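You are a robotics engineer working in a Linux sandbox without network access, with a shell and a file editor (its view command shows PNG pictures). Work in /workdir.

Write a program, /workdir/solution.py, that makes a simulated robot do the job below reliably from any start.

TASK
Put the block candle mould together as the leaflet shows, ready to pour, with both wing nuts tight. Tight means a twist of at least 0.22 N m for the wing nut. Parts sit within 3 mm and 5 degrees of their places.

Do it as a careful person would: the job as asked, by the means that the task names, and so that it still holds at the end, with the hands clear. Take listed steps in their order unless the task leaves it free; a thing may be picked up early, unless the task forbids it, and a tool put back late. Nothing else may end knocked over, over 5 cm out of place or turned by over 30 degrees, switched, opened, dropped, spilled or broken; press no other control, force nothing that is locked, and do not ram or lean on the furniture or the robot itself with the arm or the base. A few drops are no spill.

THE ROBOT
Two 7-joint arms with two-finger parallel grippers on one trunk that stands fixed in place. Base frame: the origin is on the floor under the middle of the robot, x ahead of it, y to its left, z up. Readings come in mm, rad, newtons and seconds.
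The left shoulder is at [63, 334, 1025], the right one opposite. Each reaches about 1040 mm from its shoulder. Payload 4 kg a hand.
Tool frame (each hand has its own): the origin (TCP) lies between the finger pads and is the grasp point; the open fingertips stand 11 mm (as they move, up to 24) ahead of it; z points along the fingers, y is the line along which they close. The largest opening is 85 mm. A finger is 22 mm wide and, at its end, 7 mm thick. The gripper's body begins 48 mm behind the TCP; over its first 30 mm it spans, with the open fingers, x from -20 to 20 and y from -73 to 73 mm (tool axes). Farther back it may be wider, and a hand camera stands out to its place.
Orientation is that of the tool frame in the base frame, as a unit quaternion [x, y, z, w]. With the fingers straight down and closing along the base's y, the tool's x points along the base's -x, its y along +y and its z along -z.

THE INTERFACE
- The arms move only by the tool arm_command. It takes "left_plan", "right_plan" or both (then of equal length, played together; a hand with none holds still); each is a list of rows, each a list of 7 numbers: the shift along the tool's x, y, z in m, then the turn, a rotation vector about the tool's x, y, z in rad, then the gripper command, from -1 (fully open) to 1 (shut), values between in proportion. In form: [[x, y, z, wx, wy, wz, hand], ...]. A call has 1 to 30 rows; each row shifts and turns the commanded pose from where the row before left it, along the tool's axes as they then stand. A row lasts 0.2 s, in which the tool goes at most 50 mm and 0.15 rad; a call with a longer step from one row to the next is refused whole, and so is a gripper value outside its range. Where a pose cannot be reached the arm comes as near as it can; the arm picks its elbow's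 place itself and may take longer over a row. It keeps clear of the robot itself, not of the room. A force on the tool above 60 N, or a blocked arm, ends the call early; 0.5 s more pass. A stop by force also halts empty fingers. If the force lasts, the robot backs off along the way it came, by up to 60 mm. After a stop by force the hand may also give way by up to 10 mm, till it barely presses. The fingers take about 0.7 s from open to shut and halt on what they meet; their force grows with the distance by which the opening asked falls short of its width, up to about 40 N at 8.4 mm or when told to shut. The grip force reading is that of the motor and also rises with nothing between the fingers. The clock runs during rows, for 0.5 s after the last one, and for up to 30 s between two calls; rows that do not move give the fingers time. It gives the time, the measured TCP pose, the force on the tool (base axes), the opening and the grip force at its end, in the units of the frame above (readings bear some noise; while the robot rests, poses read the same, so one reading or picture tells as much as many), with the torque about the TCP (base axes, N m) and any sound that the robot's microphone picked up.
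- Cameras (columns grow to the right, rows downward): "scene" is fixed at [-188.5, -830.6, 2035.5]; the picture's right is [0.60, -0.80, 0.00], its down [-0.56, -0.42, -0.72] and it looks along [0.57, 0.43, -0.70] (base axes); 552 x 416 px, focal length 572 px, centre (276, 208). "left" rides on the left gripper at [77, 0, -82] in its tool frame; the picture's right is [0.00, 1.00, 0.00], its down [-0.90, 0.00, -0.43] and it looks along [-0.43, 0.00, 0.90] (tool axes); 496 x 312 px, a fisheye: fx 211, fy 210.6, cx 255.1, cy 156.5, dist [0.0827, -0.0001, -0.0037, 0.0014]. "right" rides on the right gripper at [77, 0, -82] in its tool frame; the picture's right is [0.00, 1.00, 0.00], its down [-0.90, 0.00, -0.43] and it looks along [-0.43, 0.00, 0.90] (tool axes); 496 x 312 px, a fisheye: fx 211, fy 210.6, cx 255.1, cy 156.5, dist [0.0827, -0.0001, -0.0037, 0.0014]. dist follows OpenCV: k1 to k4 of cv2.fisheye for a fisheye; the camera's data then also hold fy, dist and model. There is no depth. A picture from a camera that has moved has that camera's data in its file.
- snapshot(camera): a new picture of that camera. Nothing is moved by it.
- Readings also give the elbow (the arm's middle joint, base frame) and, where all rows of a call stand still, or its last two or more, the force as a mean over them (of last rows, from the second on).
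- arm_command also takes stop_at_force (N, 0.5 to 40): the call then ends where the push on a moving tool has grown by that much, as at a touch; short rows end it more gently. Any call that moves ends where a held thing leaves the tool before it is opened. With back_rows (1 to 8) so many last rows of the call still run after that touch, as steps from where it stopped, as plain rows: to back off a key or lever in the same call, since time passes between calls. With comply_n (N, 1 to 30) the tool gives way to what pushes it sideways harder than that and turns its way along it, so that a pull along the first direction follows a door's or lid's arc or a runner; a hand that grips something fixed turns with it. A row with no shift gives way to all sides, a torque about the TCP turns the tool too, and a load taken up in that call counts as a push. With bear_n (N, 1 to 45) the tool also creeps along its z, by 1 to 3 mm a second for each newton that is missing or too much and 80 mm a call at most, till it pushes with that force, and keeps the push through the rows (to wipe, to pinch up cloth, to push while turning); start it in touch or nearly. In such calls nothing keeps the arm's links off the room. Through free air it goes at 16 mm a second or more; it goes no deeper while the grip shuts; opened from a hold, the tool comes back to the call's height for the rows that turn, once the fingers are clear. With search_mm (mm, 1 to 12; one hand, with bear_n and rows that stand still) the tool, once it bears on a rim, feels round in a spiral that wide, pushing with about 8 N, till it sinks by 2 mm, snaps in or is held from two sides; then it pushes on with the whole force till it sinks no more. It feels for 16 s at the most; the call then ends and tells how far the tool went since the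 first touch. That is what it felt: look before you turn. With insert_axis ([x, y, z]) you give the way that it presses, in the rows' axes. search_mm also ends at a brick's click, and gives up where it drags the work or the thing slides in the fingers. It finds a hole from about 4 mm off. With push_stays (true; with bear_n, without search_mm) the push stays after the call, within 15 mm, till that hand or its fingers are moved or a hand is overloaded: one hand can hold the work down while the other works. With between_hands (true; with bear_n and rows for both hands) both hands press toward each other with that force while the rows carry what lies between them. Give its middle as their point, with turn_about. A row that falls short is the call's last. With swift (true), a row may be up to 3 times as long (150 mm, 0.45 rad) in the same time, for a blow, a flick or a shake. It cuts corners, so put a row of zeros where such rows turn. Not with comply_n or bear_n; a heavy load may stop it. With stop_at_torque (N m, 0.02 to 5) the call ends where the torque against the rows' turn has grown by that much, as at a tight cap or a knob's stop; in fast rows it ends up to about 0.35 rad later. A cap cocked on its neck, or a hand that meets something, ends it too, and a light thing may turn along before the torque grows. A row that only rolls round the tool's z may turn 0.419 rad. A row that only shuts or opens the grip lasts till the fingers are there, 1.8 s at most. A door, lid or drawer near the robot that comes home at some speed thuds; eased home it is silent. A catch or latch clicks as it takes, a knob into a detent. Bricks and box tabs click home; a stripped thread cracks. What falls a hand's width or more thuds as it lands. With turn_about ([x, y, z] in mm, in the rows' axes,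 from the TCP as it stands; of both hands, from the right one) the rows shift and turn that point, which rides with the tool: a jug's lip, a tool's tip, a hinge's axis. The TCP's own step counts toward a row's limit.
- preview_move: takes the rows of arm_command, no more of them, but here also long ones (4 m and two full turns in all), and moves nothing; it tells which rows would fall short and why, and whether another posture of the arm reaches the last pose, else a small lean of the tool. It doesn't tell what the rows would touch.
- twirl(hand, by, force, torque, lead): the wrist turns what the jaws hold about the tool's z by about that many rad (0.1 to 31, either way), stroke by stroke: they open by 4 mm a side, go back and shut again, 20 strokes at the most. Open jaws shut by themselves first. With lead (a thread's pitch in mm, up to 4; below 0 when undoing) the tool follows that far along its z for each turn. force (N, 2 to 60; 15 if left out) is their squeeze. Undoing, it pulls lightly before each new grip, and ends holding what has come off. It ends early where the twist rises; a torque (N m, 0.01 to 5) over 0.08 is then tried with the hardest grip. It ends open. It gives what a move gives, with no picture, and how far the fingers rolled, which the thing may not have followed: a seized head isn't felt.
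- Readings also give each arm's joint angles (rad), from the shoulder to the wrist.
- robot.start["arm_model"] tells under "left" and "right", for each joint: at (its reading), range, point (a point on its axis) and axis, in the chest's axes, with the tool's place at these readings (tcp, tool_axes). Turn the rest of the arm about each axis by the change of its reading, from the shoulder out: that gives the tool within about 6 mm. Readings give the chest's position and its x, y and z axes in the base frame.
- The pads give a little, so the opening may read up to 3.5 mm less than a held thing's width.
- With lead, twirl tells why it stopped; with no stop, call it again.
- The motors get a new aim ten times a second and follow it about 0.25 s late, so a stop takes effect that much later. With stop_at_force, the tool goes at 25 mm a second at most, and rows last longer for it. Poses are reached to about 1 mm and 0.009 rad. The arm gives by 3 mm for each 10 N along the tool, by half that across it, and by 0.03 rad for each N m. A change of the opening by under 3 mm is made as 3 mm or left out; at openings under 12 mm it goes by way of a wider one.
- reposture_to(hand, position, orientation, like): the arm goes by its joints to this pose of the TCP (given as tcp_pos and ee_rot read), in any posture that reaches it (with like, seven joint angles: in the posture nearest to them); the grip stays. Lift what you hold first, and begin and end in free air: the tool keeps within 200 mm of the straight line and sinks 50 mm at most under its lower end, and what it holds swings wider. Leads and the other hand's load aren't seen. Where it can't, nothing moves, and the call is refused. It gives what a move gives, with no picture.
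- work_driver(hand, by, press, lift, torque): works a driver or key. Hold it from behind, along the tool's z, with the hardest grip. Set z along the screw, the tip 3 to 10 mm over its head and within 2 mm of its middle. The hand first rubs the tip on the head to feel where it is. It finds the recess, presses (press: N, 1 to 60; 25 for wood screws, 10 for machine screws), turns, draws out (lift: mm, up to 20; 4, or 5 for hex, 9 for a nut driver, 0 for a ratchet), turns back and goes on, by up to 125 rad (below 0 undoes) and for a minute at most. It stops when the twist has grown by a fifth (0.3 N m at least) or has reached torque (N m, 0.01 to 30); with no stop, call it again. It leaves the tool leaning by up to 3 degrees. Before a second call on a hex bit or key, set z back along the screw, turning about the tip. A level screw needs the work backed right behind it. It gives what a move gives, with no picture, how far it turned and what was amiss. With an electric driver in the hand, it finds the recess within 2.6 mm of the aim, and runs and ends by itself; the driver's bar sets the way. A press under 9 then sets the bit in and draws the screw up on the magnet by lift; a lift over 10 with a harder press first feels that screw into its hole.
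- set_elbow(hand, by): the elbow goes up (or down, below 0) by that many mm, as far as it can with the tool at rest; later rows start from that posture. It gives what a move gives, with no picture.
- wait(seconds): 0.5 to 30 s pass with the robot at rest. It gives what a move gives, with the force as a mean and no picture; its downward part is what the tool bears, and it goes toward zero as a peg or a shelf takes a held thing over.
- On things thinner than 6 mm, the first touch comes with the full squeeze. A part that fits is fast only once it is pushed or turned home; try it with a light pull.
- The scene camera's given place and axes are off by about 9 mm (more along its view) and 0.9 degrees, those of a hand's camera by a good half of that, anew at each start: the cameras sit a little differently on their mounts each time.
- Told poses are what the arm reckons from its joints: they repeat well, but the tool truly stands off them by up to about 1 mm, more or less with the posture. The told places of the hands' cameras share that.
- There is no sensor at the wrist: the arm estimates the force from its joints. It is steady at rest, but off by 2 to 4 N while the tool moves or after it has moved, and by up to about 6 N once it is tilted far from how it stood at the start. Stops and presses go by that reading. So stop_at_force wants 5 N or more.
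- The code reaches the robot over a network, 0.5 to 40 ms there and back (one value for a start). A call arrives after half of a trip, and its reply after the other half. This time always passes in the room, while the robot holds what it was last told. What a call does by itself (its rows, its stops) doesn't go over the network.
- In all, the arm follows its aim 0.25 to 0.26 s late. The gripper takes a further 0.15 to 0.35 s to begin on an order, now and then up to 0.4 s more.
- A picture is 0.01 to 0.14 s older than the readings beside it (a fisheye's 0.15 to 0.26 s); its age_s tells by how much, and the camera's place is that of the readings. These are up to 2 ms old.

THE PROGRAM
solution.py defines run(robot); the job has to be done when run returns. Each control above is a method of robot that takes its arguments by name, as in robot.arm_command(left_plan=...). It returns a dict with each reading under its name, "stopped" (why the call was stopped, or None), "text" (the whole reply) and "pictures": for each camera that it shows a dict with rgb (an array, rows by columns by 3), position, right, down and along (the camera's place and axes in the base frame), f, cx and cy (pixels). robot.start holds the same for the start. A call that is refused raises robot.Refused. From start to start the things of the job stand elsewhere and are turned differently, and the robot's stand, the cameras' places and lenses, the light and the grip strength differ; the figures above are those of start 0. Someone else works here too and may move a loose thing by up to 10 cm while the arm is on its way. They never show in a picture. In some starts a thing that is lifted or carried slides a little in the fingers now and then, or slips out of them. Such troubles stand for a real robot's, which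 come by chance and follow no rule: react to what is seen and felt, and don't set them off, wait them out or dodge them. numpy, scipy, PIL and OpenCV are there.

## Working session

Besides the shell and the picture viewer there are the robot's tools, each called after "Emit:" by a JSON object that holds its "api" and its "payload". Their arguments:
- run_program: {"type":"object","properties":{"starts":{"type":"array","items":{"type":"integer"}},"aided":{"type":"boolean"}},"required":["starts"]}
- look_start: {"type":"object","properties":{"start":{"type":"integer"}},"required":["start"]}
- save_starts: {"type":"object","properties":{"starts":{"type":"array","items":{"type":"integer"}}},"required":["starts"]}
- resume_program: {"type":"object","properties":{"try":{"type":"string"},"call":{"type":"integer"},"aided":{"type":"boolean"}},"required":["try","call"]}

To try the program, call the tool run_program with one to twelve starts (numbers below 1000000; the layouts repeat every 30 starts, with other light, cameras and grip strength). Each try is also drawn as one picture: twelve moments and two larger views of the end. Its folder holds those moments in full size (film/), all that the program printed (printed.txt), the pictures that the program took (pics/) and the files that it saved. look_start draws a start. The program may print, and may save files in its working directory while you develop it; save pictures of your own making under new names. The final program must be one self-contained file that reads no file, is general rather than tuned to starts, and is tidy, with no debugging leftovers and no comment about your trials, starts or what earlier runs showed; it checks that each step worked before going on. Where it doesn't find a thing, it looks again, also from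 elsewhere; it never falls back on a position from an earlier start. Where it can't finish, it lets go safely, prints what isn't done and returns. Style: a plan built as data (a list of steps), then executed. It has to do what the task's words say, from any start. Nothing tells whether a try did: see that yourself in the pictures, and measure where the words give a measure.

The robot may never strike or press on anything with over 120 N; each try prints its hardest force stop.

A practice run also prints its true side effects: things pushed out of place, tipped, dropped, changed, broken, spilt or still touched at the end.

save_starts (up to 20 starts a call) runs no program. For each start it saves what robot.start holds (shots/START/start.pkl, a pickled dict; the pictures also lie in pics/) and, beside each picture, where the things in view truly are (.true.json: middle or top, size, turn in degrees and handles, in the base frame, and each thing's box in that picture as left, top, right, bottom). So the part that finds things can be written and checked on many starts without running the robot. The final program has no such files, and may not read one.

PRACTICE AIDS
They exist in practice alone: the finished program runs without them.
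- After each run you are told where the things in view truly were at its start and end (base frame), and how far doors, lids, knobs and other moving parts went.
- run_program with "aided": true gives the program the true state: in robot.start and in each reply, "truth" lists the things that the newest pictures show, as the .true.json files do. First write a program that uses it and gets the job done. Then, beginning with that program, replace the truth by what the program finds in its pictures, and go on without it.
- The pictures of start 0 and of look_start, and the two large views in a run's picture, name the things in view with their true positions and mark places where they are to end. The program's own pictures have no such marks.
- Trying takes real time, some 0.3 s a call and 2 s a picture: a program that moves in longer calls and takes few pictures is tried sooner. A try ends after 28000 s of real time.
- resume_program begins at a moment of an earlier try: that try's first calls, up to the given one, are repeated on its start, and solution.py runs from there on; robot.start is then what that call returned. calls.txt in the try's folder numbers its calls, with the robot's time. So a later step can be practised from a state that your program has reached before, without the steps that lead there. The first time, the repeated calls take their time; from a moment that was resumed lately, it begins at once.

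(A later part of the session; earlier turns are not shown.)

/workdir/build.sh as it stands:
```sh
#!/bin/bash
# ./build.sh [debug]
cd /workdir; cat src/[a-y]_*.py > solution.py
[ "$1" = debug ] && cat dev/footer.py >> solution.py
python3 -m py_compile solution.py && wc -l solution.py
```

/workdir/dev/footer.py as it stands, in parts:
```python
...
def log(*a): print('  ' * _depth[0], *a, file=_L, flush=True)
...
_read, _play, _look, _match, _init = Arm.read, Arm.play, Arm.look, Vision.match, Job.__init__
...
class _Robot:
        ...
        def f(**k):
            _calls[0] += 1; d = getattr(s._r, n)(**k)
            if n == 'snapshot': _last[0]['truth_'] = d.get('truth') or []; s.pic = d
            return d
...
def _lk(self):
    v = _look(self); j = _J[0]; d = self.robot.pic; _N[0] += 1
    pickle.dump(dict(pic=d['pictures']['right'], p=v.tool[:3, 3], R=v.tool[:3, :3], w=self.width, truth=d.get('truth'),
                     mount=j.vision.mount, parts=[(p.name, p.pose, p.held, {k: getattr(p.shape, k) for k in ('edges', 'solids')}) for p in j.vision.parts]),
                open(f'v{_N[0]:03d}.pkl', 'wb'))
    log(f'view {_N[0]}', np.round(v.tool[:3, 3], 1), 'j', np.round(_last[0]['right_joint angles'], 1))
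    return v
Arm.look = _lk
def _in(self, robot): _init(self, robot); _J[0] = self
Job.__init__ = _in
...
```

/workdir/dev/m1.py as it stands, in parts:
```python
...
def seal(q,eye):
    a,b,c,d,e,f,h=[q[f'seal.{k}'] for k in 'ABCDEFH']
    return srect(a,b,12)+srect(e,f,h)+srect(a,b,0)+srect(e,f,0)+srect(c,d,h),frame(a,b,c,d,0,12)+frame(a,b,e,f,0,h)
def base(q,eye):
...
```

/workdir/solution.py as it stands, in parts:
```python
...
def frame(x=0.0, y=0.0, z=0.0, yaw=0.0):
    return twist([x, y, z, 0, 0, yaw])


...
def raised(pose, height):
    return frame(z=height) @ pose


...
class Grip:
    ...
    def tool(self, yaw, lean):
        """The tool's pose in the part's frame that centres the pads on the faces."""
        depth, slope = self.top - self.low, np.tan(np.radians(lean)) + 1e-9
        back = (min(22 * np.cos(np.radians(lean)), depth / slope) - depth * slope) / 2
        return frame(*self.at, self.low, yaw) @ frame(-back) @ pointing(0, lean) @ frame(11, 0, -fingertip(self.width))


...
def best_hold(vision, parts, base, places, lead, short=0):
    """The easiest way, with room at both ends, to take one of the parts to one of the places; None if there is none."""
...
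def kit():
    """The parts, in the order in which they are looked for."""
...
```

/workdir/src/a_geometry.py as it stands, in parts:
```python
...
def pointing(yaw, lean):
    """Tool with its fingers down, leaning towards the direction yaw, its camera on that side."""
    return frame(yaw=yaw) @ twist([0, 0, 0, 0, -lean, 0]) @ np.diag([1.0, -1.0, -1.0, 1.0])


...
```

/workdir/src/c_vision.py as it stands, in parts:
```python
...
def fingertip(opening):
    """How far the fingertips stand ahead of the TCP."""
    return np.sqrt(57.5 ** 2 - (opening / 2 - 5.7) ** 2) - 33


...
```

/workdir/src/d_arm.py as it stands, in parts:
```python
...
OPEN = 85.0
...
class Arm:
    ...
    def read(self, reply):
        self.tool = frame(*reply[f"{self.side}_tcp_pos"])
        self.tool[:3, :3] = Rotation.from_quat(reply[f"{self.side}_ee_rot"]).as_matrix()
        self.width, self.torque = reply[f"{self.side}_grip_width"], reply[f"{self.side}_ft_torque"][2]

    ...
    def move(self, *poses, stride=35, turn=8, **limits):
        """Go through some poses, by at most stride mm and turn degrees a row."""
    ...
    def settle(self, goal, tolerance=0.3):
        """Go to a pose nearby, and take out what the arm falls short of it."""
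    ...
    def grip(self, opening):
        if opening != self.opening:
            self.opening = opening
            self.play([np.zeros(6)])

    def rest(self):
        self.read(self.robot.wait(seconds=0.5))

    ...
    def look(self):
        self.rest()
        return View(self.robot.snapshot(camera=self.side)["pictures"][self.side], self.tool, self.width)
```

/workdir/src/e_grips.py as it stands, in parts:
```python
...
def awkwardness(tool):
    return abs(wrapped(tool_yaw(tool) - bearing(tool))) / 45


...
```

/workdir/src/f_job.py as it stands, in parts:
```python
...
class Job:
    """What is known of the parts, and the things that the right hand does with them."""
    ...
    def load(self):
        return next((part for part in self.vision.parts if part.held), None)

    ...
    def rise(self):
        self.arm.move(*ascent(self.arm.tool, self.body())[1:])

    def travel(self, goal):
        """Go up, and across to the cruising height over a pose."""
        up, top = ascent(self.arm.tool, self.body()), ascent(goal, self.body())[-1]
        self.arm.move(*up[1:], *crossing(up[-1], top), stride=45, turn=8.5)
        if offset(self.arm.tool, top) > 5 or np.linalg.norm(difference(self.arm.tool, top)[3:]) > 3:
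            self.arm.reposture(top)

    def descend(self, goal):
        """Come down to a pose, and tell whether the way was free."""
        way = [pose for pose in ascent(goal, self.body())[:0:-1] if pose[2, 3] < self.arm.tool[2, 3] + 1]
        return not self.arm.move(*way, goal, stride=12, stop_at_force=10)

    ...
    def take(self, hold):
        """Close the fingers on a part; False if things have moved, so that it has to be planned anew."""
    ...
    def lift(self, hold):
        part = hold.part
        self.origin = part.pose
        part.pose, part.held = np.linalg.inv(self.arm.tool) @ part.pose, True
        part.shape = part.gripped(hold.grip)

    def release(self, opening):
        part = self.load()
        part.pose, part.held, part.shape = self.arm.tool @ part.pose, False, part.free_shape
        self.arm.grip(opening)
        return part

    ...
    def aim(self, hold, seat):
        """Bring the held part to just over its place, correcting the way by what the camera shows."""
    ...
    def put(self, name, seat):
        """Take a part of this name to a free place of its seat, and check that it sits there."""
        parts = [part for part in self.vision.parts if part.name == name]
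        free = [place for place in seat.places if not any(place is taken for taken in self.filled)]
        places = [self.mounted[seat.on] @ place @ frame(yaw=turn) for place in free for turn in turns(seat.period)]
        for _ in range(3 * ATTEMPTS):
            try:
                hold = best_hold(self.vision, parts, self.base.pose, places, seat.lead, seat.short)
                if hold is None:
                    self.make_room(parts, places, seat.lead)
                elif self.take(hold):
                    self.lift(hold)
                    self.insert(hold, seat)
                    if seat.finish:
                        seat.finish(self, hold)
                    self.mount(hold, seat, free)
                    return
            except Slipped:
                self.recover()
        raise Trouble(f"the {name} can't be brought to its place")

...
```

View /workdir/view/a.png

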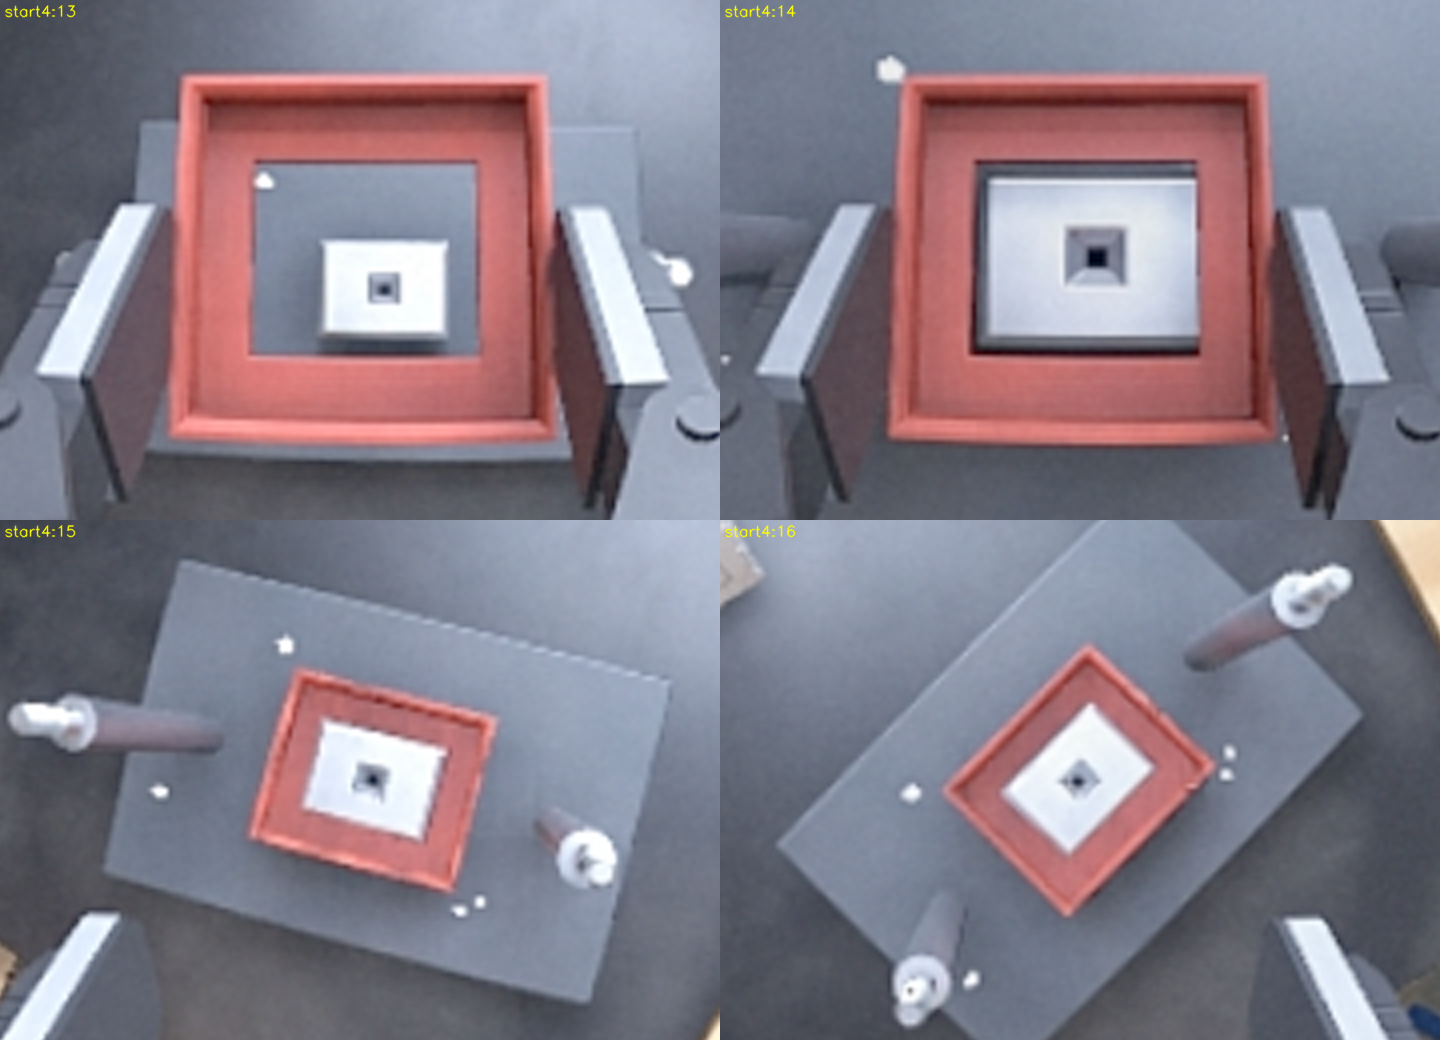

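```bash
cd /workdir && ls dev runs/010_start4 runs/018_start4 | head -120; grep -n -i -B1 -A3 seal runs/010_start4/printed.txt | cut -c1-260 | head -80; sed -n 50,64p runs/018_start4/calls.txt | cut -c1-250
```

```text
dev:
e1.py
e10.py
e11.py
e12.py
e13.py
e14.py
e2.py
e3.py
e4.py
e5.py
e6.py
e7.py
e8.py
e9.py
fit0.py
footer.py
kin.py
lib0.py
m1.py
m2.py
m3.py
meas.py
mounts.pkl
off.py
par0.pkl
par1.pkl
par2.pkl
plot.py
show.py
summ.py
summ2.py
sv.py
t1.py
t2.py
t3.py
t4.py
t5.py
vis.py

runs/010_start4:
bridge_done.pkl
bridge_done.png
bridge_down.pkl
bridge_down.png
bridge_held.pkl
bridge_held.png
bridge_over.pkl
bridge_over.png
bridge_pre.pkl
bridge_pre.png
calls.txt
film
film.png
half0_done.pkl
half0_done.png
half0_down.pkl
half0_down.png
half0_held.pkl
half0_held.png
half0_over.pkl
half0_over.png
half0_pre.pkl
half0_pre.png
half1_done.pkl
half1_done.png
half1_down.pkl
half1_down.png
half1_held.pkl
half1_held.png
half1_over.pkl
half1_over.png
half1_pre.pkl
half1_pre.png
narrow_done.pkl
narrow_done.png
narrow_down.pkl
narrow_down.png
narrow_held.pkl
narrow_held.png
narrow_over.pkl
narrow_over.png
narrow_pre.pkl
narrow_pre.png
pics
printed.txt
seal_done.pkl
seal_done.png
seal_down.pkl
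seal_down.png
seal_held.pkl
seal_held.png
seal_over.pkl
seal_over.png
seal_pre.pkl
seal_pre.png
solution.py
wide_done.pkl
wide_done.png
wide_down.pkl
wide_down.png
wide_held.pkl
wide_held.png
wide_over.pkl
wide_over.png
wide_pre.pkl
wide_pre.png

runs/018_start4:
calls.txt
film
film.png
log.txt
pics
printed.txt
solution.py
v001.pkl
v002.pkl
v003.pkl
v004.pkl
13-  probe 56.6:0.5 55.5:0.0 54.5:0.2 53.5:0.3 52.6:0.4 51.4:0.1 50.3:0.0 49.2:-0.2 48.0:-0.7 47.2:-0.4 f [ 0.3 -0.1 -0.2] []
14:   TRUE mould seal [664.0, -46.0, 906.0] -88.0 0 [900.0, 912.0]
15-grip 72 -> 72.5 0.1 [ 0.4 -0.2 -0.2]
16-right move [ 610.6 -216.2  973.5] err [ 0.8  0.3 -0.1] [ 0.01  0.24 -0.03] f [0.6 0.4 0.1] w 72.5 t 52.4 []
17:   TRUE mould seal [664.0, -46.0, 906.0] -88.0 0 [900.0, 912.0]
18-grip 55 -> 55.2 0.0 [0.3 0.6 0.3]
19-right move [ 613.2 -215.4  967.6] err [-0.3  0.   0.2] [-0.    0.35 -0.03] f [0.3 0.8 0.3] w 55.2 t 55.3 []
20-  fine 5 [-0.39 -1.03  0.05]
--
23-right move [ 613.2 -215.4  980.6] err [ 0.1 -0.8  1. ] [-0.05 -0.13 -0.07] f [ 0.9  1.  -1.3] w 55.2 t 88.3 []
24:   TRUE mould seal [664.0, -46.0, 906.0] -88.0 0 [900.0, 912.0]
25-right move [ 613.3 -216.2 1140. ] err [ 0.8  0.6 -0.1] [-0.32  0.43  0.04] f [ 1.  -0.1 -0.1] w 16.5 t 89.8 []
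26-right move [ 678.3   47.8 1140. ] err [-0.1 -1.4  1.8] [ 0.5  -0.07 -0.12] f [ 0.9  0.2 -0.3] w 16.5 t 92.5 []
27-right move [ 678.3   47.8 1034.6] err [0.2 1.2 0. ] [-0.1   0.03  0.21] f [-0.7 -0.1 -0.5] w 16.5 t 94.3 []
--
42-   TRUE mould base [617.0, -214.0, 967.0] -74.0 0 [900.0, 1033.0]
43:   TRUE mould seal [664.0, -46.0, 906.0] -88.0 0 [900.0, 912.0]
44-   TRUE mould half [621.0, -228.0, 961.0] -74.0 0 [916.0, 1006.0]
45-   TRUE mould half [569.0, 157.0, 945.0] 102.0 0 [900.0, 990.0]
46-right move [ 614.7 -237.6 1140. ] err [ 0.1 -0.3 -0.6] [ 0.01  0.11 -0.11] f [ 0.7 -0.2  0.7] w 16.8 t 136.0 []
--
64-   TRUE mould base [617.0, -214.0, 967.0] -74.0 0 [900.0, 1033.0]
65:   TRUE mould seal [664.0, -46.0, 906.0] -88.0 0 [900.0, 912.0]
66-   TRUE mould half [621.0, -228.0, 961.0] -74.0 0 [916.0, 1006.0]
67-   TRUE mould half [569.0, 157.0, 945.0] 108.0 0 [900.0, 990.0]
68-right move [ 603.1 -195.4 1100. ] err [ 0.1 -0.8  0. ] [ 0.11  0.24 -0.07] f [ 1.1  0.1 -0.9] w 73.9 t 183.1 []
50 90.2 s arm_command
51 91.2 s wait
52 91.2 s snapshot
53 92.1 s arm_command
54 93.0 s arm_command
55 93.9 s arm_command
56 94.8 s arm_command
57 95.7 s arm_command
58 96.6 s arm_command
59 97.5 s arm_command
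60 98.7 s arm_command
61 101.2 s arm_command
62 102.1 s arm_command
63 103.0 s arm_command
64 108.0 s arm_command
```

```bash
cd /workdir && python3 - <<'EOF'
s=open('dev/footer.py').read()
s=s[:s.index('def _in(self')]
s+='''def _state(j):
    b = j.base.shape
    return dict(mount=j.vision.mount, parts=[(p.name, p.pose) for p in j.vision.parts], mounted=j.mounted, filled=j.filled, opening=j.arm.opening,
                shape=dict(edges=b.edges, solids=b.solids, inside=b.inside, outside=b.outside, contrast=b.contrast), paint=b.paint.__name__)
def _restore(j, d):
    K = kit(); parts = []
    for name, pose in d['parts']:
        p = [k for k in K if k.name == name][0]; K.remove(p); p.pose = None if pose is None else np.array(pose); parts.append(p)
    j.vision.parts = parts; j.base = parts[0]; j.vision.mount = np.array(d['mount'])
    j.mounted = {k: np.array(v) for k, v in d['mounted'].items()}; j.filled = [np.array(v) for v in d['filled']]; j.arm.opening = d['opening']
    if 'shape' in d: j.base.shape = replace(j.base.shape, paint=globals()[d['paint']], **{k: np.array(v) if k != 'contrast' else v for k, v in d['shape'].items()})
_RESUME = None; _EXP = None; _STOP = 99
def _in(self, robot):
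    _init(self, robot); _J[0] = self
    if _RESUME: _restore(self, _RESUME); _calls[0] = _RESUME['call']
Job.__init__ = _in
def _step(i, f):
    def g(job, *a):
        if _RESUME and i < _RESUME['step'] or i >= _STOP: return
        pickle.dump(dict(_state(job), step=i, call=_calls[0]), open(f'state{i}.pkl', 'wb'))
        log(f'=== step {i} call {_calls[0]} t{_last[0].get("clock")}')
        if _EXP:
            _EXP(job); raise SystemExit
        f(job, *a)
    return g
PLAN = [(s[0], _step(i, getattr(Job, s[1].__name__)), *[replace(a, finish=getattr(Job, a.finish.__name__)) if isinstance(a, Seat) and a.finish else a for a in s[2:]]) for i, s in enumerate(PLAN)]
def tru(job, *names):
    job.arm.look()
    for t in _last[0].get('truth_', []):
        if any(n in t['name'] for n in names) and 'yaw' in t: log('TRUE', t['name'], t['centre'], t['yaw'], 'tilt', t['tilt'], t['foot_top_z'])
    log('tool', np.round(job.arm.tool[:3, 3], 1), 'f', _last[0]['right_force'], 'w', job.arm.width)
_run = run
def run(robot):
    try: _run(_Robot(robot))
    except SystemExit: pass
    except Exception: log(traceback.format_exc()); print(traceback.format_exc()[-600:])
'''
open('dev/footer.py','w').write(s)
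open('dev/embed.py','w').write('''import sys,pickle,numpy as np
def plain(x):
    if isinstance(x,np.ndarray): return np.round(x,6).tolist()
    if isinstance(x,dict): return {k:plain(v) for k,v in x.items()}
    if isinstance(x,(list,tuple)): return [plain(v) for v in x]
    return float(x) if isinstance(x,np.floating) else x
d=pickle.load(open(f'/workdir/runs/{sys.argv[1]}/state{sys.argv[2]}.pkl','rb'))
print('_RESUME =',repr(plain(d)));print('resume at call',d['call'],file=sys.stderr)
''')
open('build.sh','w').write('''#!/bin/bash
# ./build.sh [debug [RUN STEP [experiment.py]]]   (env STOP=n: skip steps from n on)
cd /workdir; cat src/[a-y]_*.py > solution.py
[ "$1" = debug ] && cat dev/footer.py >> solution.py
[ -n "$2" ] && python3 dev/embed.py $2 $3 >> solution.py
[ -n "$4" ] && cat $4 >> solution.py
[ -n "$STOP" ] && echo "_STOP = $STOP" >> solution.py
python3 -m py_compile solution.py && wc -l solution.py
''')
import pickle,numpy as np
for run,v,call in (('018_start4',11,34),):
    d=pickle.load(open(f'runs/{run}/v{v:03d}.pkl','rb'))
    pickle.dump(dict(mount=d['mount'],parts=[(p[0],p[1]) for p in d['parts']],mounted={'base':np.eye(4)},filled=[],opening=85.,step=2,call=call),open(f'runs/{run}/state2.pkl','wb'))
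s=open('src/d_arm.py').read()
s=s.replace("""        if opening != self.opening:
            self.opening = opening
""","""        opening = float(np.clip(opening, 0, OPEN))
        if opening != self.opening:
            self.opening = opening
""")
open('src/d_arm.py','w').write(s)
s=open('src/f_job.py').read()
s=s.replace("not any(place is taken for taken in self.filled)","not any(np.allclose(place, taken) for taken in self.filled)")
open('src/f_job.py','w').write(s)
EOF
cat > dev/x1.py <<'EOF'
def _EXP(job):
    arm = job.arm; seat = PLAN[2][3]; seal = job.vision.parts[2]
    hold = best_hold(job.vision, [seal], job.base.pose, [frame(z=16), frame(z=16, yaw=180)], 16, 0)
    job.take(hold); job.lift(hold); job.aim(hold, seat)
    goal = job.base.pose @ hold.place @ np.linalg.inv(seal.pose)
    arm.settle(raised(goal, 18)); tru(job, 'seal')
    for h in (14, 11, 8, 4, 0, -2):
        s = arm.move(raised(goal, h), stride=2, stop_at_force=12); log('h', h, s); tru(job, 'seal')
    for w in (60, 64, 68):
        arm.grip(w); tru(job, 'seal')
    arm.move(raised(arm.tool, 30)); tru(job, 'seal', 'base')
EOF
./build.sh debug 018_start4 2 dev/x1.py
```

```text
1390 solution.pyresume at call 34
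```

Emit:
{"api": "resume_program", "payload": {"try": "018_start4", "call": 34, "aided": true}}

```text
start 4: the program ran to its end; ended at 118 s after 48 calls; force stops 0; side effects: none; picture: runs/019_start4/film.png
truly, at the start (base frame, mm): mould base middle [617.0, -214.0, 967.0], turned -74.0 degrees; mould seal middle [665.0, -46.0, 906.0], turned -88.0 degrees; mould half middle [683.0, 57.0, 945.0], turned -67.0 degrees; mould half middle [569.0, 157.0, 945.0], turned 102.0 degrees; wide clamp band middle [571.0, -14.0, 907.0], turned -107.0 degrees; narrow clamp band middle [558.0, 77.0, 907.0], turned -73.0 degrees; mould bridge middle [577.0, -455.0, 921.0], turned -91.0 degrees; wick pin middle [717.0, -407.0, 968.0], turned -91.0 degrees; filling funnel middle [717.0, -497.0, 963.0], turned -91.0 degrees; wing nut middle [643.0, -411.0, 918.0], turned -99.0 degrees; wing nut middle [641.0, -501.0, 918.0], turned -83.0 degrees; leaflet middle [826.0, 54.0, 1033.0], turned -90.0 degrees
truly, at the end (base frame, mm): mould base middle [617.0, -214.0, 967.0], turned -74.0 degrees; mould seal middle [662.0, -46.0, 906.0], turned -87.0 degrees; mould half middle [683.0, 57.0, 945.0], turned -67.0 degrees; mould half middle [569.0, 157.0, 945.0], turned 102.0 degrees; wide clamp band middle [571.0, -14.0, 907.0], turned -107.0 degrees; narrow clamp band middle [558.0, 77.0, 907.0], turned -73.0 degrees; mould bridge middle [577.0, -455.0, 921.0], turned -91.0 degrees; wick pin middle [717.0, -407.0, 968.0], turned -91.0 degrees; filling funnel middle [717.0, -497.0, 963.0], turned -91.0 degrees; wing nut middle [643.0, -411.0, 918.0], turned -99.0 degrees; wing nut middle [641.0, -501.0, 918.0], turned -83.0 degrees; fittings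 rack middle [647.0, -456.0, 922.0], turned -91.0 degrees
truly, parts that move: top black chest drawer slides from 0 (shut) to 353 (open) mm: 0 at the start, 0 to 0 on the way, 0 at the end; second black chest drawer slides from 0 (shut) to 353 (open) mm: 0 at the start, 0 to 0 on the way, 0 at the end
Stopped, as the part slipped out of the fingers. Not done: put the seal over the boss; stand the first half in the seal; stand the second half in the seal; slide the wide band on; slide the narrow band on; have the studs within reach; lay the bridge on the studs; screw the first wing nut tight; screw the second wing nut tight; push the wick pin in; set the funnel in
```

```bash
cd /workdir && cat runs/019_start4/log.txt | cut -c1-220; python3 dev/sv.py 019_start4 1 2 3 -p seal -f 3 -s 160,130 -n 3
```

```text
 === step 2 call 34 t52.1
 >take seal w56.5 at(0, -7) lean40 c7.0 [call 34 t52.1]
   >update seal [call 35 t55.3]
     view 1 [ 652.7  -44.9 1071.2] j [ 0.6  0.4  0.   1.4  0.5  0.7 -0.9]
     >locate seal  [call 37 t56.4]
       at [664.97 -44.86 900.   -87.73   0.  ] TRUE [665. -46. 900. -88.] tilt 0
     = False
   view 2 [652.8 -45.  951.9] j [ 0.7  0.6  0.2  1.6  0.6  0.4 -1.1]
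   = True [665.24 -44.91 900.   -86.73   0.  ] w 56.8 TRUE [665. -46. 900. -88.] tilt 0
 >aim seal w56.5 at(0, -7) lean40 c7.0  [call 46 t69.3]
   view 3 [ 605.1 -216.1 1079.6] j [-0.3  0.2 -0.5  1.8  0.1  0.5 -0. ]
   >sight_load  [call 49 t74.5]
     load [ 618.8  -212.62 1057.58  -74.77    0.09] m0.96 inhand [ -0.26 -14.1   22.04] TRUE [ 618. -213. 1055.  -75.] tilt 0
   >sight_base  [call 49 t74.5]
     base True [ 618.06 -214.11  900.    -74.25    0.  ] m0.90 TRUE [ 617. -214.  900.  -74.] tilt 0
   view 4 [ 604.4 -217.1  957.7] j [-0.1  0.4 -0.3  2.   0.3  0.1 -0.1]
   >sight_load  [call 53 t82.1]
     load [ 618.03 -213.43  935.67  -74.32    0.22] m0.91 inhand [ -0.15 -14.03  22.09] TRUE [ 617. -214.  933.  -74.] tilt 0
   >sight_base  [call 53 t82.1]
     base True [ 618.31 -214.77  900.    -74.37    0.  ] m0.74 TRUE [ 617. -214.  900.  -74.] tilt 0
   = True
 view 5 [ 604.1 -218.6  955.9] j [-0.1  0.4 -0.3  2.   0.3  0.1 -0.1]
 TRUE mould seal [617.0, -215.0, 937.0] -74.0 tilt 2 [930.0, 944.0]
 tool [ 604.1 -218.6  955.9] f [2.1, 0.3, 0.0] w 56.8
 h 14 False
 view 6 [ 604.4 -218.3  952.1] j [-0.   0.4 -0.3  2.   0.3  0.1 -0.1]
 TRUE mould seal [616.0, -215.0, 938.0] -75.0 tilt 1 [931.0, 944.0]
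 tool [ 604.4 -218.3  952.1] f [0.2, 2.2, 2.9] w 57.1
 h 11 False
 view 7 [ 605.2 -217.9  948.8] j [-0.   0.4 -0.2  2.   0.3  0.  -0.1]
 TRUE mould seal [616.0, -215.0, 937.0] -75.0 tilt 1 [931.0, 944.0]
 tool [ 605.2 -217.9  948.8] f [0.0, 1.5, 2.3] w 57.1
 h 8 False
 view 8 [ 604.3 -218.1  945.9] j [-0.   0.4 -0.2  2.1  0.3  0.  -0.1]
 TRUE mould seal [615.0, -215.0, 938.0] -74.0 tilt 2 [931.0, 945.0]
 tool [ 604.3 -218.1  945.9] f [-0.1, 2.1, 0.0] w 57.7
 h 4 False
 view 9 [ 604.8 -218.6  942.6] j [-0.   0.4 -0.2  2.1  0.3  0.  -0.1]
 TRUE mould seal [614.0, -216.0, 938.0] -74.0 tilt 2 [931.0, 945.0]
 tool [ 604.8 -218.6  942.6] f [0.6, 1.5, -0.1] w 57.7
 play {'stop_at_force': 12} [ 604.6 -218.7  940.6] yaw16 f [0.9, -0.2, 0.4] T -0.08 w 57.1 stopped in row 3 (right hand): the held  []
 >withdraw [call 74 t97.8]
   >set_down   [call 74 t97.8]
     view 10 [ 651.7  -45.1 1076.9] j [ 0.6  0.4 -0.   1.4  0.5  0.7 -0.8]
     >sight_load  [call 77 t102.9]
       load [ 665.39  -44.46 1054.73  -86.61    0.11] m0.53 inhand [ -0.2  -13.68  22.18] TRUE [ 662.  -45. 1068.  -87.] tilt 0
```

View /workdir/view/a.png

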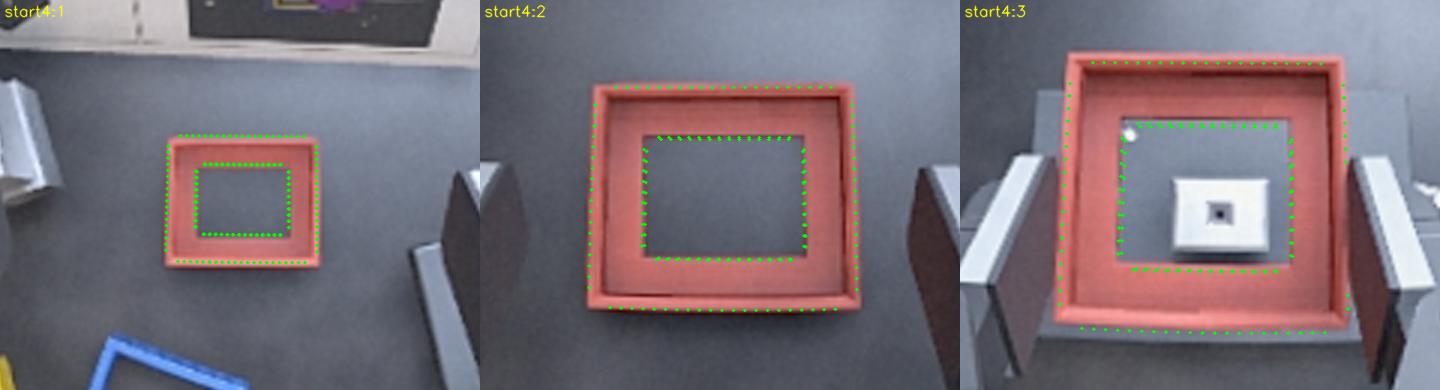

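```bash
cd /workdir && cat > dev/x1.py <<'EOF'
def _EXP(job):
    arm = job.arm; seat = PLAN[2][3]; seal = job.vision.parts[2]
    hold = best_hold(job.vision, [seal], job.base.pose, [frame(z=16), frame(z=16, yaw=180)], 16, 0)
    job.take(hold); job.lift(hold); job.aim(hold, seat)
    goal = job.base.pose @ hold.place @ np.linalg.inv(seal.pose)
    arm.settle(raised(goal, 18)); arm.move(raised(goal, 16), stride=2); tru(job, 'seal')
    job.release(70); tru(job, 'seal'); arm.robot.wait(seconds=3); tru(job, 'seal')
    arm.move(raised(arm.tool, 30)); tru(job, 'seal', 'base')
    arm.grip(0)
    P = job.base.pose @ hold.place
    yaw = min((90, 270), key=lambda y: awkwardness(P @ frame(yaw=y) @ pointing(0, 40)))
    def tip(x, y, z): return P @ frame(x, y, z, yaw) @ pointing(0, 40) @ frame(11, 0, -fingertip(0))
    for x, y, z in ((32, 0, 20), (-32, 0, 11), (32, 0, 11), (0, 25, 11), (0, -25, 11)):
        arm.move(raised(arm.tool, 1e-3), tip(x, y, 35), stride=15); arm.settle(tip(x, y, 30))
        for h in range(26, z - 1, -3):
            s = arm.move(tip(x, y, h), stride=1.5, stop_at_force=15); arm.rest()
            log(x, y, h, s, 'dz %.1f' % (arm.tool - tip(x, y, 0))[2, 3], _last[0]['right_force'])
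            if s: break
        arm.move(tip(x, y, 35)); tru(job, 'seal')
EOF
./build.sh debug 018_start4 2 dev/x1.py
```

```text
1398 solution.pyresume at call 34
```

Emit:
{"api": "resume_program", "payload": {"try": "018_start4", "call": 34, "aided": true}}

```text
start 4: the program ran to its end; ended at 193 s after 135 calls; force stops 0; side effects: none; picture: runs/020_start4/film.png
truly, at the start (base frame, mm): mould base middle [617.0, -214.0, 967.0], turned -74.0 degrees; mould seal middle [665.0, -46.0, 906.0], turned -88.0 degrees; mould half middle [683.0, 57.0, 945.0], turned -67.0 degrees; mould half middle [569.0, 157.0, 945.0], turned 102.0 degrees; wide clamp band middle [571.0, -14.0, 907.0], turned -107.0 degrees; narrow clamp band middle [558.0, 77.0, 907.0], turned -73.0 degrees; mould bridge middle [577.0, -455.0, 921.0], turned -91.0 degrees; wick pin middle [717.0, -407.0, 968.0], turned -91.0 degrees; filling funnel middle [717.0, -497.0, 963.0], turned -91.0 degrees; wing nut middle [643.0, -411.0, 918.0], turned -99.0 degrees; wing nut middle [641.0, -501.0, 918.0], turned -83.0 degrees; leaflet middle [826.0, 54.0, 1033.0], turned -90.0 degrees
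truly, at the end (base frame, mm): mould base middle [617.0, -214.0, 967.0], turned -74.0 degrees; mould seal middle [624.0, -190.0, 933.0], turned -51.0 degrees; mould half middle [683.0, 57.0, 945.0], turned -67.0 degrees; mould half middle [569.0, 157.0, 945.0], turned 102.0 degrees; wide clamp band middle [571.0, -14.0, 907.0], turned -107.0 degrees; narrow clamp band middle [558.0, 77.0, 907.0], turned -73.0 degrees; mould bridge middle [577.0, -455.0, 921.0], turned -91.0 degrees; wick pin middle [717.0, -407.0, 968.0], turned -91.0 degrees; filling funnel middle [717.0, -497.0, 963.0], turned -91.0 degrees; wing nut middle [643.0, -411.0, 918.0], turned -99.0 degrees; wing nut middle [641.0, -501.0, 918.0], turned -83.0 degrees; top black chest drawer middle [649.0, -190.0, 765.0], slid to 0.0 (shut 0.0, open 353.0); fittings rack middle [647.0, -456.0, 922.0], turned -91.0 degrees; leaflet middle [826.0, 54.0, 1033.0], turned -90.0 degrees; second black chest drawer middle [649.0, -190.0, 578.0], slid to 0.0 (shut 0.0, open 353.0); block candle middle [860.0, -550.0, 944.0], turned -76.0 degrees
truly, parts that move: top black chest drawer slides from 0 (shut) to 353 (open) mm: 0 at the start, 0 to 0 on the way, 0 at the end; second black chest drawer slides from 0 (shut) to 353 (open) mm: 0 at the start, 0 to 0 on the way, 0 at the end
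```

```bash
cd /workdir && sed -n '/>aim/,$p' runs/020_start4/log.txt | grep -v 'view\|>sight' | cut -c1-200
```

```text
 >aim seal w56.5 at(0, -7) lean40 c7.0  [call 45 t68.6]
     load [ 619.37 -213.66 1053.78  -74.13    4.59] m0.94 inhand [ -0.19 -11.27  25.7 ] TRUE [ 618. -214. 1053.  -74.] tilt 1
     base True [ 618.26 -213.65  900.    -74.38    0.  ] m0.80 TRUE [ 617. -214.  900.  -74.] tilt 0
     load [ 618.3  -212.47  936.07  -74.15    0.14] m0.89 inhand [  0.1  -11.28  25.53] TRUE [ 618. -213.  934.  -74.] tilt 4
     base True [ 618.25 -213.6   900.    -74.37    0.  ] m0.80 TRUE [ 617. -214.  900.  -74.] tilt 0
   = True
 TRUE mould seal [618.0, -214.0, 938.0] -74.0 tilt 3 [930.0, 946.0]
 tool [ 607.4 -216.9  957.5] f [0.9, -0.7, -0.2] w 55.7
 TRUE mould seal [618.0, -214.0, 936.0] -74.0 tilt 1 [929.0, 942.0]
 tool [ 607.4 -216.9  957.4] f [1.2, -0.5, 0.1] w 70.3
 TRUE mould seal [618.0, -214.0, 936.0] -74.0 tilt 1 [929.0, 942.0]
 tool [ 607.4 -216.9  957.5] f [0.9, -0.9, 0.0] w 70.3
 TRUE mould base [617.0, -214.0, 967.0] -74.0 tilt 0 [900.0, 1033.0]
 TRUE mould seal [618.0, -214.0, 936.0] -74.0 tilt 1 [929.0, 942.0]
 tool [ 607.8 -216.7  987.3] f [0.8, -0.8, -0.1] w 70.3
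 32 0 26 False dz 26.3 [0.0, -0.2, 0.5]
 32 0 23 False dz 23.5 [0.3, -1.4, 2.1]
 32 0 20 False dz 19.6 [0.8, -0.9, -0.1]
 TRUE mould seal [618.0, -215.0, 934.0] -74.0 tilt 9 [923.0, 946.0]
 tool [ 620.6 -246.8  976.8] f [0.4, -0.8, 0.2] w 0.0
 -32 0 26 False dz 26.9 [0.2, 1.3, 1.2]
 -32 0 23 False dz 25.2 [-1.8, 1.3, 5.3]
 -32 0 20 False dz 24.4 [-3.9, 2.5, 11.6]
 -32 0 17 False dz 9.6 [1.1, -1.2, 0.7]
 -32 0 14 False dz 13.3 [0.4, -1.0, 0.5]
 -32 0 11 False dz 11.3 [0.3, -1.6, 0.6]
 TRUE mould seal [615.0, -198.0, 934.0] -69.0 tilt 17 [916.0, 952.0]
 tool [ 602.8 -185.   977. ] f [0.0, -0.4, -0.4] w 0.0
 32 0 26 False dz 26.3 [0.9, -1.0, 0.3]
 32 0 23 False dz 22.8 [1.3, -1.1, 0.0]
 32 0 20 False dz 19.7 [0.6, -1.0, -0.8]
 32 0 17 False dz 17.4 [0.7, -0.8, -0.9]
 32 0 14 False dz 14.0 [0.9, -0.5, -0.1]
 32 0 11 False dz 10.9 [1.4, -0.7, 0.2]
 TRUE mould seal [615.0, -198.0, 934.0] -69.0 tilt 17 [916.0, 952.0]
 tool [ 620.6 -246.6  977.1] f [1.2, -0.3, 0.0] w 0.0
 0 25 26 False dz 25.9 [1.3, -0.3, -0.2]
 0 25 23 False dz 23.4 [1.2, -0.4, -0.2]
 0 25 20 False dz 19.2 [0.3, -1.1, -0.1]
 0 25 17 False dz 17.3 [0.4, -0.7, 0.0]
 0 25 14 False dz 14.8 [0.3, -0.7, 0.2]
 0 25 11 False dz 11.7 [1.1, 0.0, 2.2]
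 TRUE mould seal [619.0, -197.0, 935.0] -70.0 tilt 18 [916.0, 953.0]
 tool [ 634.6 -208.6  975.2] f [0.6, -0.8, -0.4] w 0.0
 0 -25 26 False dz 26.2 [0.4, -0.8, -0.5]
 0 -25 23 False dz 22.3 [0.3, -0.6, 0.0]
 0 -25 20 False dz 20.2 [0.7, -0.7, -0.2]
 0 -25 17 False dz 17.0 [0.1, -0.5, 0.4]
 0 -25 14 False dz 14.2 [0.1, -0.5, 0.0]
 0 -25 11 False dz 11.3 [1.1, -0.9, -0.1]
 TRUE mould seal [624.0, -190.0, 933.0] -51.0 tilt 18 [916.0, 950.0]
 tool [ 587.1 -222.1  976.3] f [1.1, 0.1, -0.8] w 0.0
```

```bash
cd /workdir && python3 dev/sv.py 020_start4 5 6 8 9 -c 255,120 -f 4 -s 180,130 -raw -n 2
```

```text
(no output)
```

View /workdir/view/a.png

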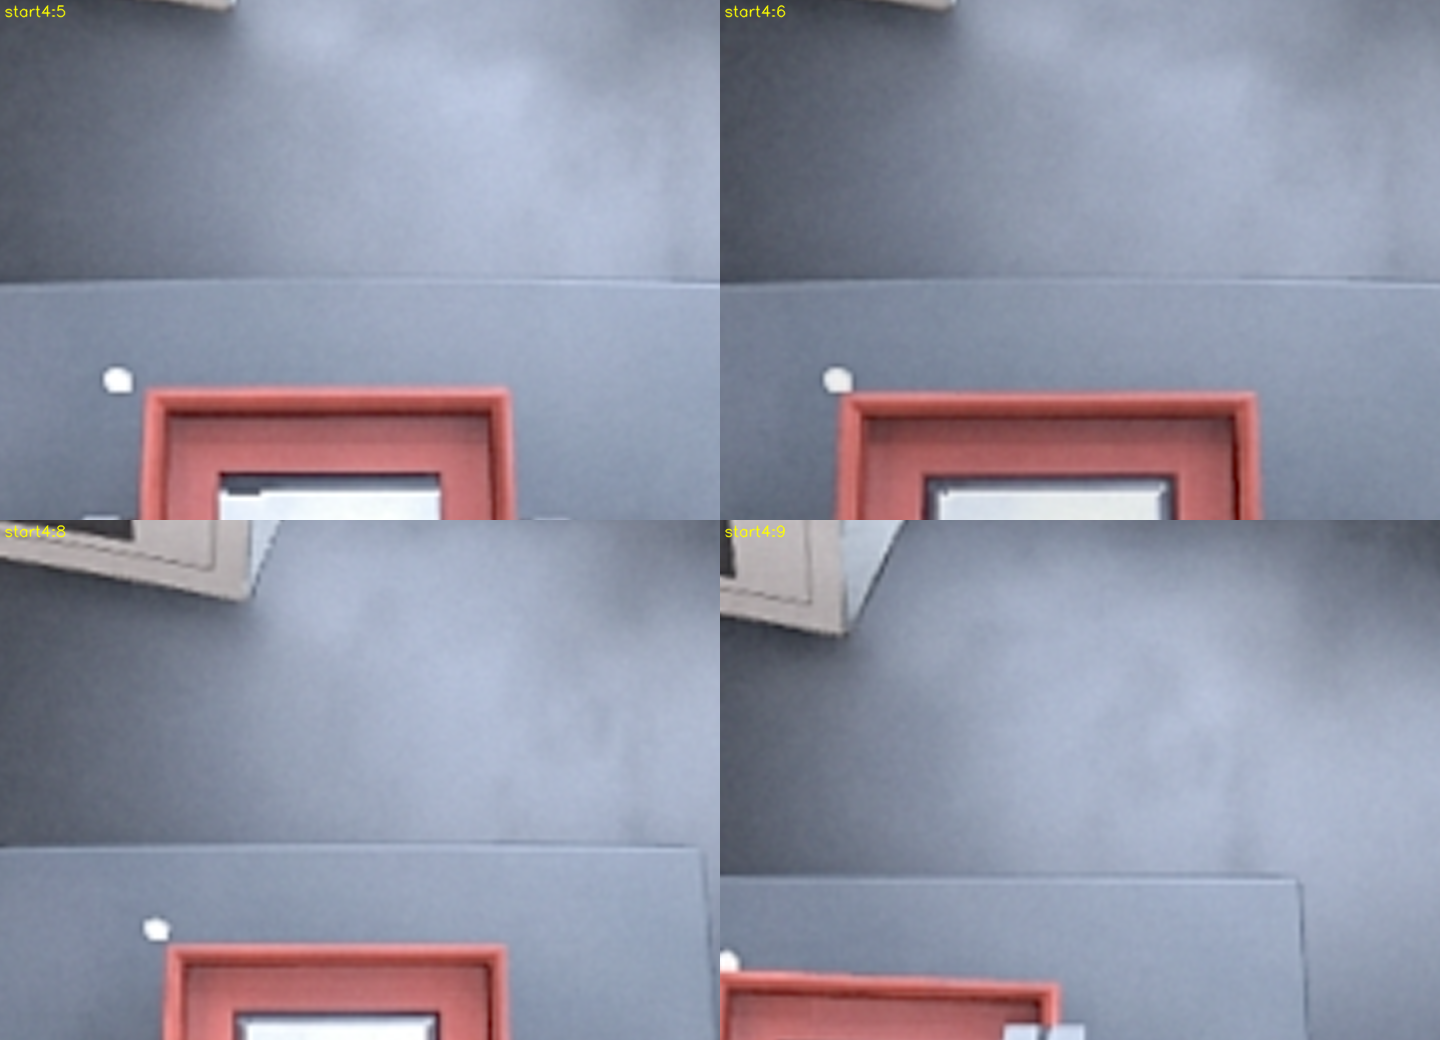

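```bash
cd /workdir && python3 dev/sv.py 020_start4 6 8 -c 255,215 -f 6 -s 125,120 -raw -n 2
```

```text
(no output)
```

View /workdir/view/a.png

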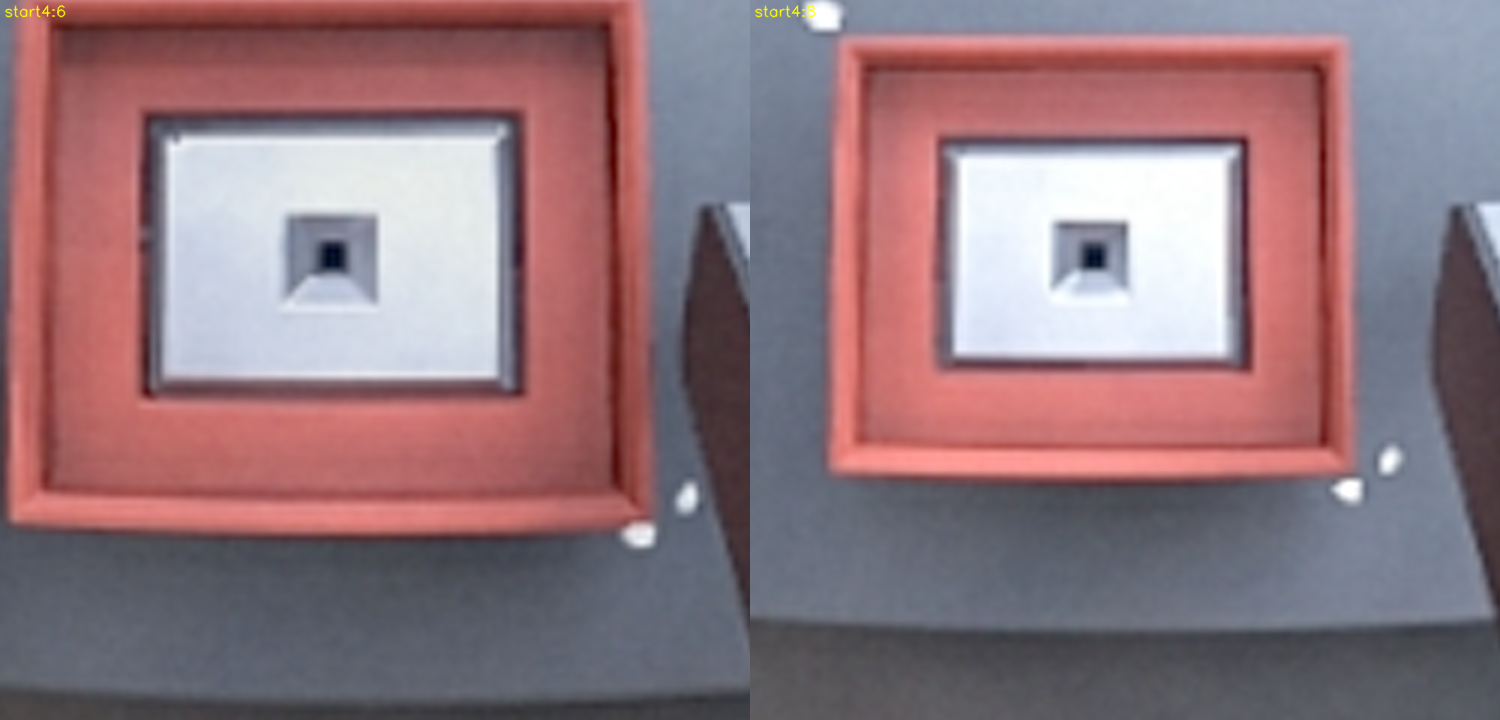

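```bash
cd /workdir && sed -i "s/log(f'view {_N\[0\]}',/log(f'view {_N[0]} call {_calls[0]}',/" dev/footer.py && awk '$1>34 && /snapshot/{n++; if(n==8) print}' runs/020_start4/calls.txt; cat > dev/x2.py <<'EOF'
def _EXP(job):
    arm = job.arm; arm.opening = 70
    P = frame(618.25, -213.6, 900, -74.37)
    job.rise()
    yaw = 50
    def tip(z, w=64): return P @ frame(0, 0, z, yaw) @ pointing(0, 0) @ frame(0, 0, -fingertip(w))
    arm.grip(64); job.travel(tip(50)); job.descend(tip(50)); arm.settle(tip(46)); tru(job, 'seal')
    for h in np.arange(42, 20, -2):
        s = arm.move(tip(h), stride=1, stop_at_force=25); arm.rest()
        log(h, s, 'dz %.1f' % (arm.tool - tip(0))[2, 3], _last[0]['right_force'], arm.width); tru(job, 'seal')
        if s or _last[0]['right_force'][2] > 40: break
    arm.move(tip(55), stride=5); tru(job, 'seal')
EOF
./build.sh debug 018_start4 2 dev/x2.py
```

```text
69 96.6 s snapshot
1391 solution.pyresume at call 34
```

Emit:
{"api": "resume_program", "payload": {"try": "020_start4", "call": 69, "aided": true}}

```text
start 4: the program ran to its end; ended at 157 s after 58 calls; force stops 0; side effects: none; picture: runs/021_start4/film.png
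truly, at the start (base frame, mm): mould base middle [617.0, -214.0, 967.0], turned -74.0 degrees; mould seal middle [665.0, -46.0, 906.0], turned -88.0 degrees; mould half middle [683.0, 57.0, 945.0], turned -67.0 degrees; mould half middle [569.0, 157.0, 945.0], turned 102.0 degrees; wide clamp band middle [571.0, -14.0, 907.0], turned -107.0 degrees; narrow clamp band middle [558.0, 77.0, 907.0], turned -73.0 degrees; mould bridge middle [577.0, -455.0, 921.0], turned -91.0 degrees; wick pin middle [717.0, -407.0, 968.0], turned -91.0 degrees; filling funnel middle [717.0, -497.0, 963.0], turned -91.0 degrees; wing nut middle [643.0, -411.0, 918.0], turned -99.0 degrees; wing nut middle [641.0, -501.0, 918.0], turned -83.0 degrees; leaflet middle [826.0, 54.0, 1033.0], turned -90.0 degrees
truly, at the end (base frame, mm): mould base middle [617.0, -214.0, 967.0], turned -74.0 degrees; mould seal middle [618.0, -214.0, 922.0], turned -74.0 degrees; mould half middle [683.0, 57.0, 945.0], turned -67.0 degrees; mould half middle [569.0, 157.0, 945.0], turned 102.0 degrees; wide clamp band middle [571.0, -14.0, 907.0], turned -107.0 degrees; narrow clamp band middle [558.0, 77.0, 907.0], turned -73.0 degrees; mould bridge middle [577.0, -455.0, 921.0], turned -91.0 degrees; wick pin middle [717.0, -407.0, 968.0], turned -91.0 degrees; filling funnel middle [717.0, -497.0, 963.0], turned -91.0 degrees; wing nut middle [643.0, -411.0, 918.0], turned -99.0 degrees; wing nut middle [641.0, -501.0, 918.0], turned -83.0 degrees; fittings rack middle [647.0, -456.0, 922.0], turned -91.0 degrees
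truly, parts that move: top black chest drawer slides from 0 (shut) to 353 (open) mm: 0 at the start, 0 to 0 on the way, 0 at the end; second black chest drawer slides from 0 (shut) to 353 (open) mm: 0 at the start, 0 to 0 on the way, 0 at the end
Stopped, as the part slipped out of the fingers. Not done: put the seal over the boss; stand the first half in the seal; stand the second half in the seal; slide the wide band on; slide the narrow band on; have the studs within reach; lay the bridge on the studs; screw the first wing nut tight; screw the second wing nut tight; push the wick pin in; set the funnel in
```

```bash
cd /workdir && cat runs/021_start4/log.txt | grep -v 'view\|>sight\|tool' | cut -c1-200
```

```text
 === step 2 call 34 t96.6
 TRUE mould seal [618.0, -214.0, 936.0] -74.0 tilt 1 [929.0, 942.0]
 42 False dz 42.2 [-0.5, -0.6, -1.3] 64.4
 TRUE mould seal [618.0, -214.0, 936.0] -74.0 tilt 1 [929.0, 942.0]
 40 False dz 41.0 [-1.0, -0.4, 1.0] 64.7
 TRUE mould seal [618.0, -214.0, 936.0] -74.0 tilt 1 [929.0, 942.0]
 38 False dz 39.5 [-1.6, -0.2, 2.7] 64.7
 TRUE mould seal [618.0, -214.0, 934.0] -74.0 tilt 0 [928.0, 941.0]
 36 False dz 37.1 [-1.5, -0.3, 4.7] 63.6
 TRUE mould seal [618.0, -214.0, 932.0] -74.0 tilt 0 [926.0, 938.0]
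 34 False dz 36.2 [-3.1, -0.1, 7.9] 64.1
 TRUE mould seal [618.0, -214.0, 931.0] -74.0 tilt 1 [924.0, 937.0]
 32 False dz 31.5 [-2.5, 0.6, 8.9] 64.1
 TRUE mould seal [618.0, -214.0, 925.0] -74.0 tilt 0 [919.0, 932.0]
 30 False dz 30.1 [-2.8, 0.0, 7.7] 63.6
 TRUE mould seal [618.0, -214.0, 925.0] -74.0 tilt 1 [918.0, 931.0]
 28 False dz 28.2 [-3.0, -1.3, 8.8] 64.1
 TRUE mould seal [618.0, -214.0, 923.0] -74.0 tilt 0 [916.0, 929.0]
 26 False dz 27.4 [-1.5, -1.2, 9.8] 64.1
 TRUE mould seal [618.0, -214.0, 922.0] -74.0 tilt 0 [916.0, 928.0]
 24 False dz 27.2 [-3.1, -0.9, 13.7] 64.4
 TRUE mould seal [618.0, -214.0, 922.0] -74.0 tilt 0 [916.0, 928.0]
 22 False dz 26.8 [-3.5, -1.9, 20.6] 65.2
 TRUE mould seal [618.0, -214.0, 922.0] -74.0 tilt 0 [916.0, 928.0]
 play {} [ 617.7 -213.6  954.4] yaw-24 f [0.2, -0.7, -0.4] T -0.17 w 63.3 stopped in row 6 (right hand): the held  []
 >withdraw [call 91 t152.7]
```

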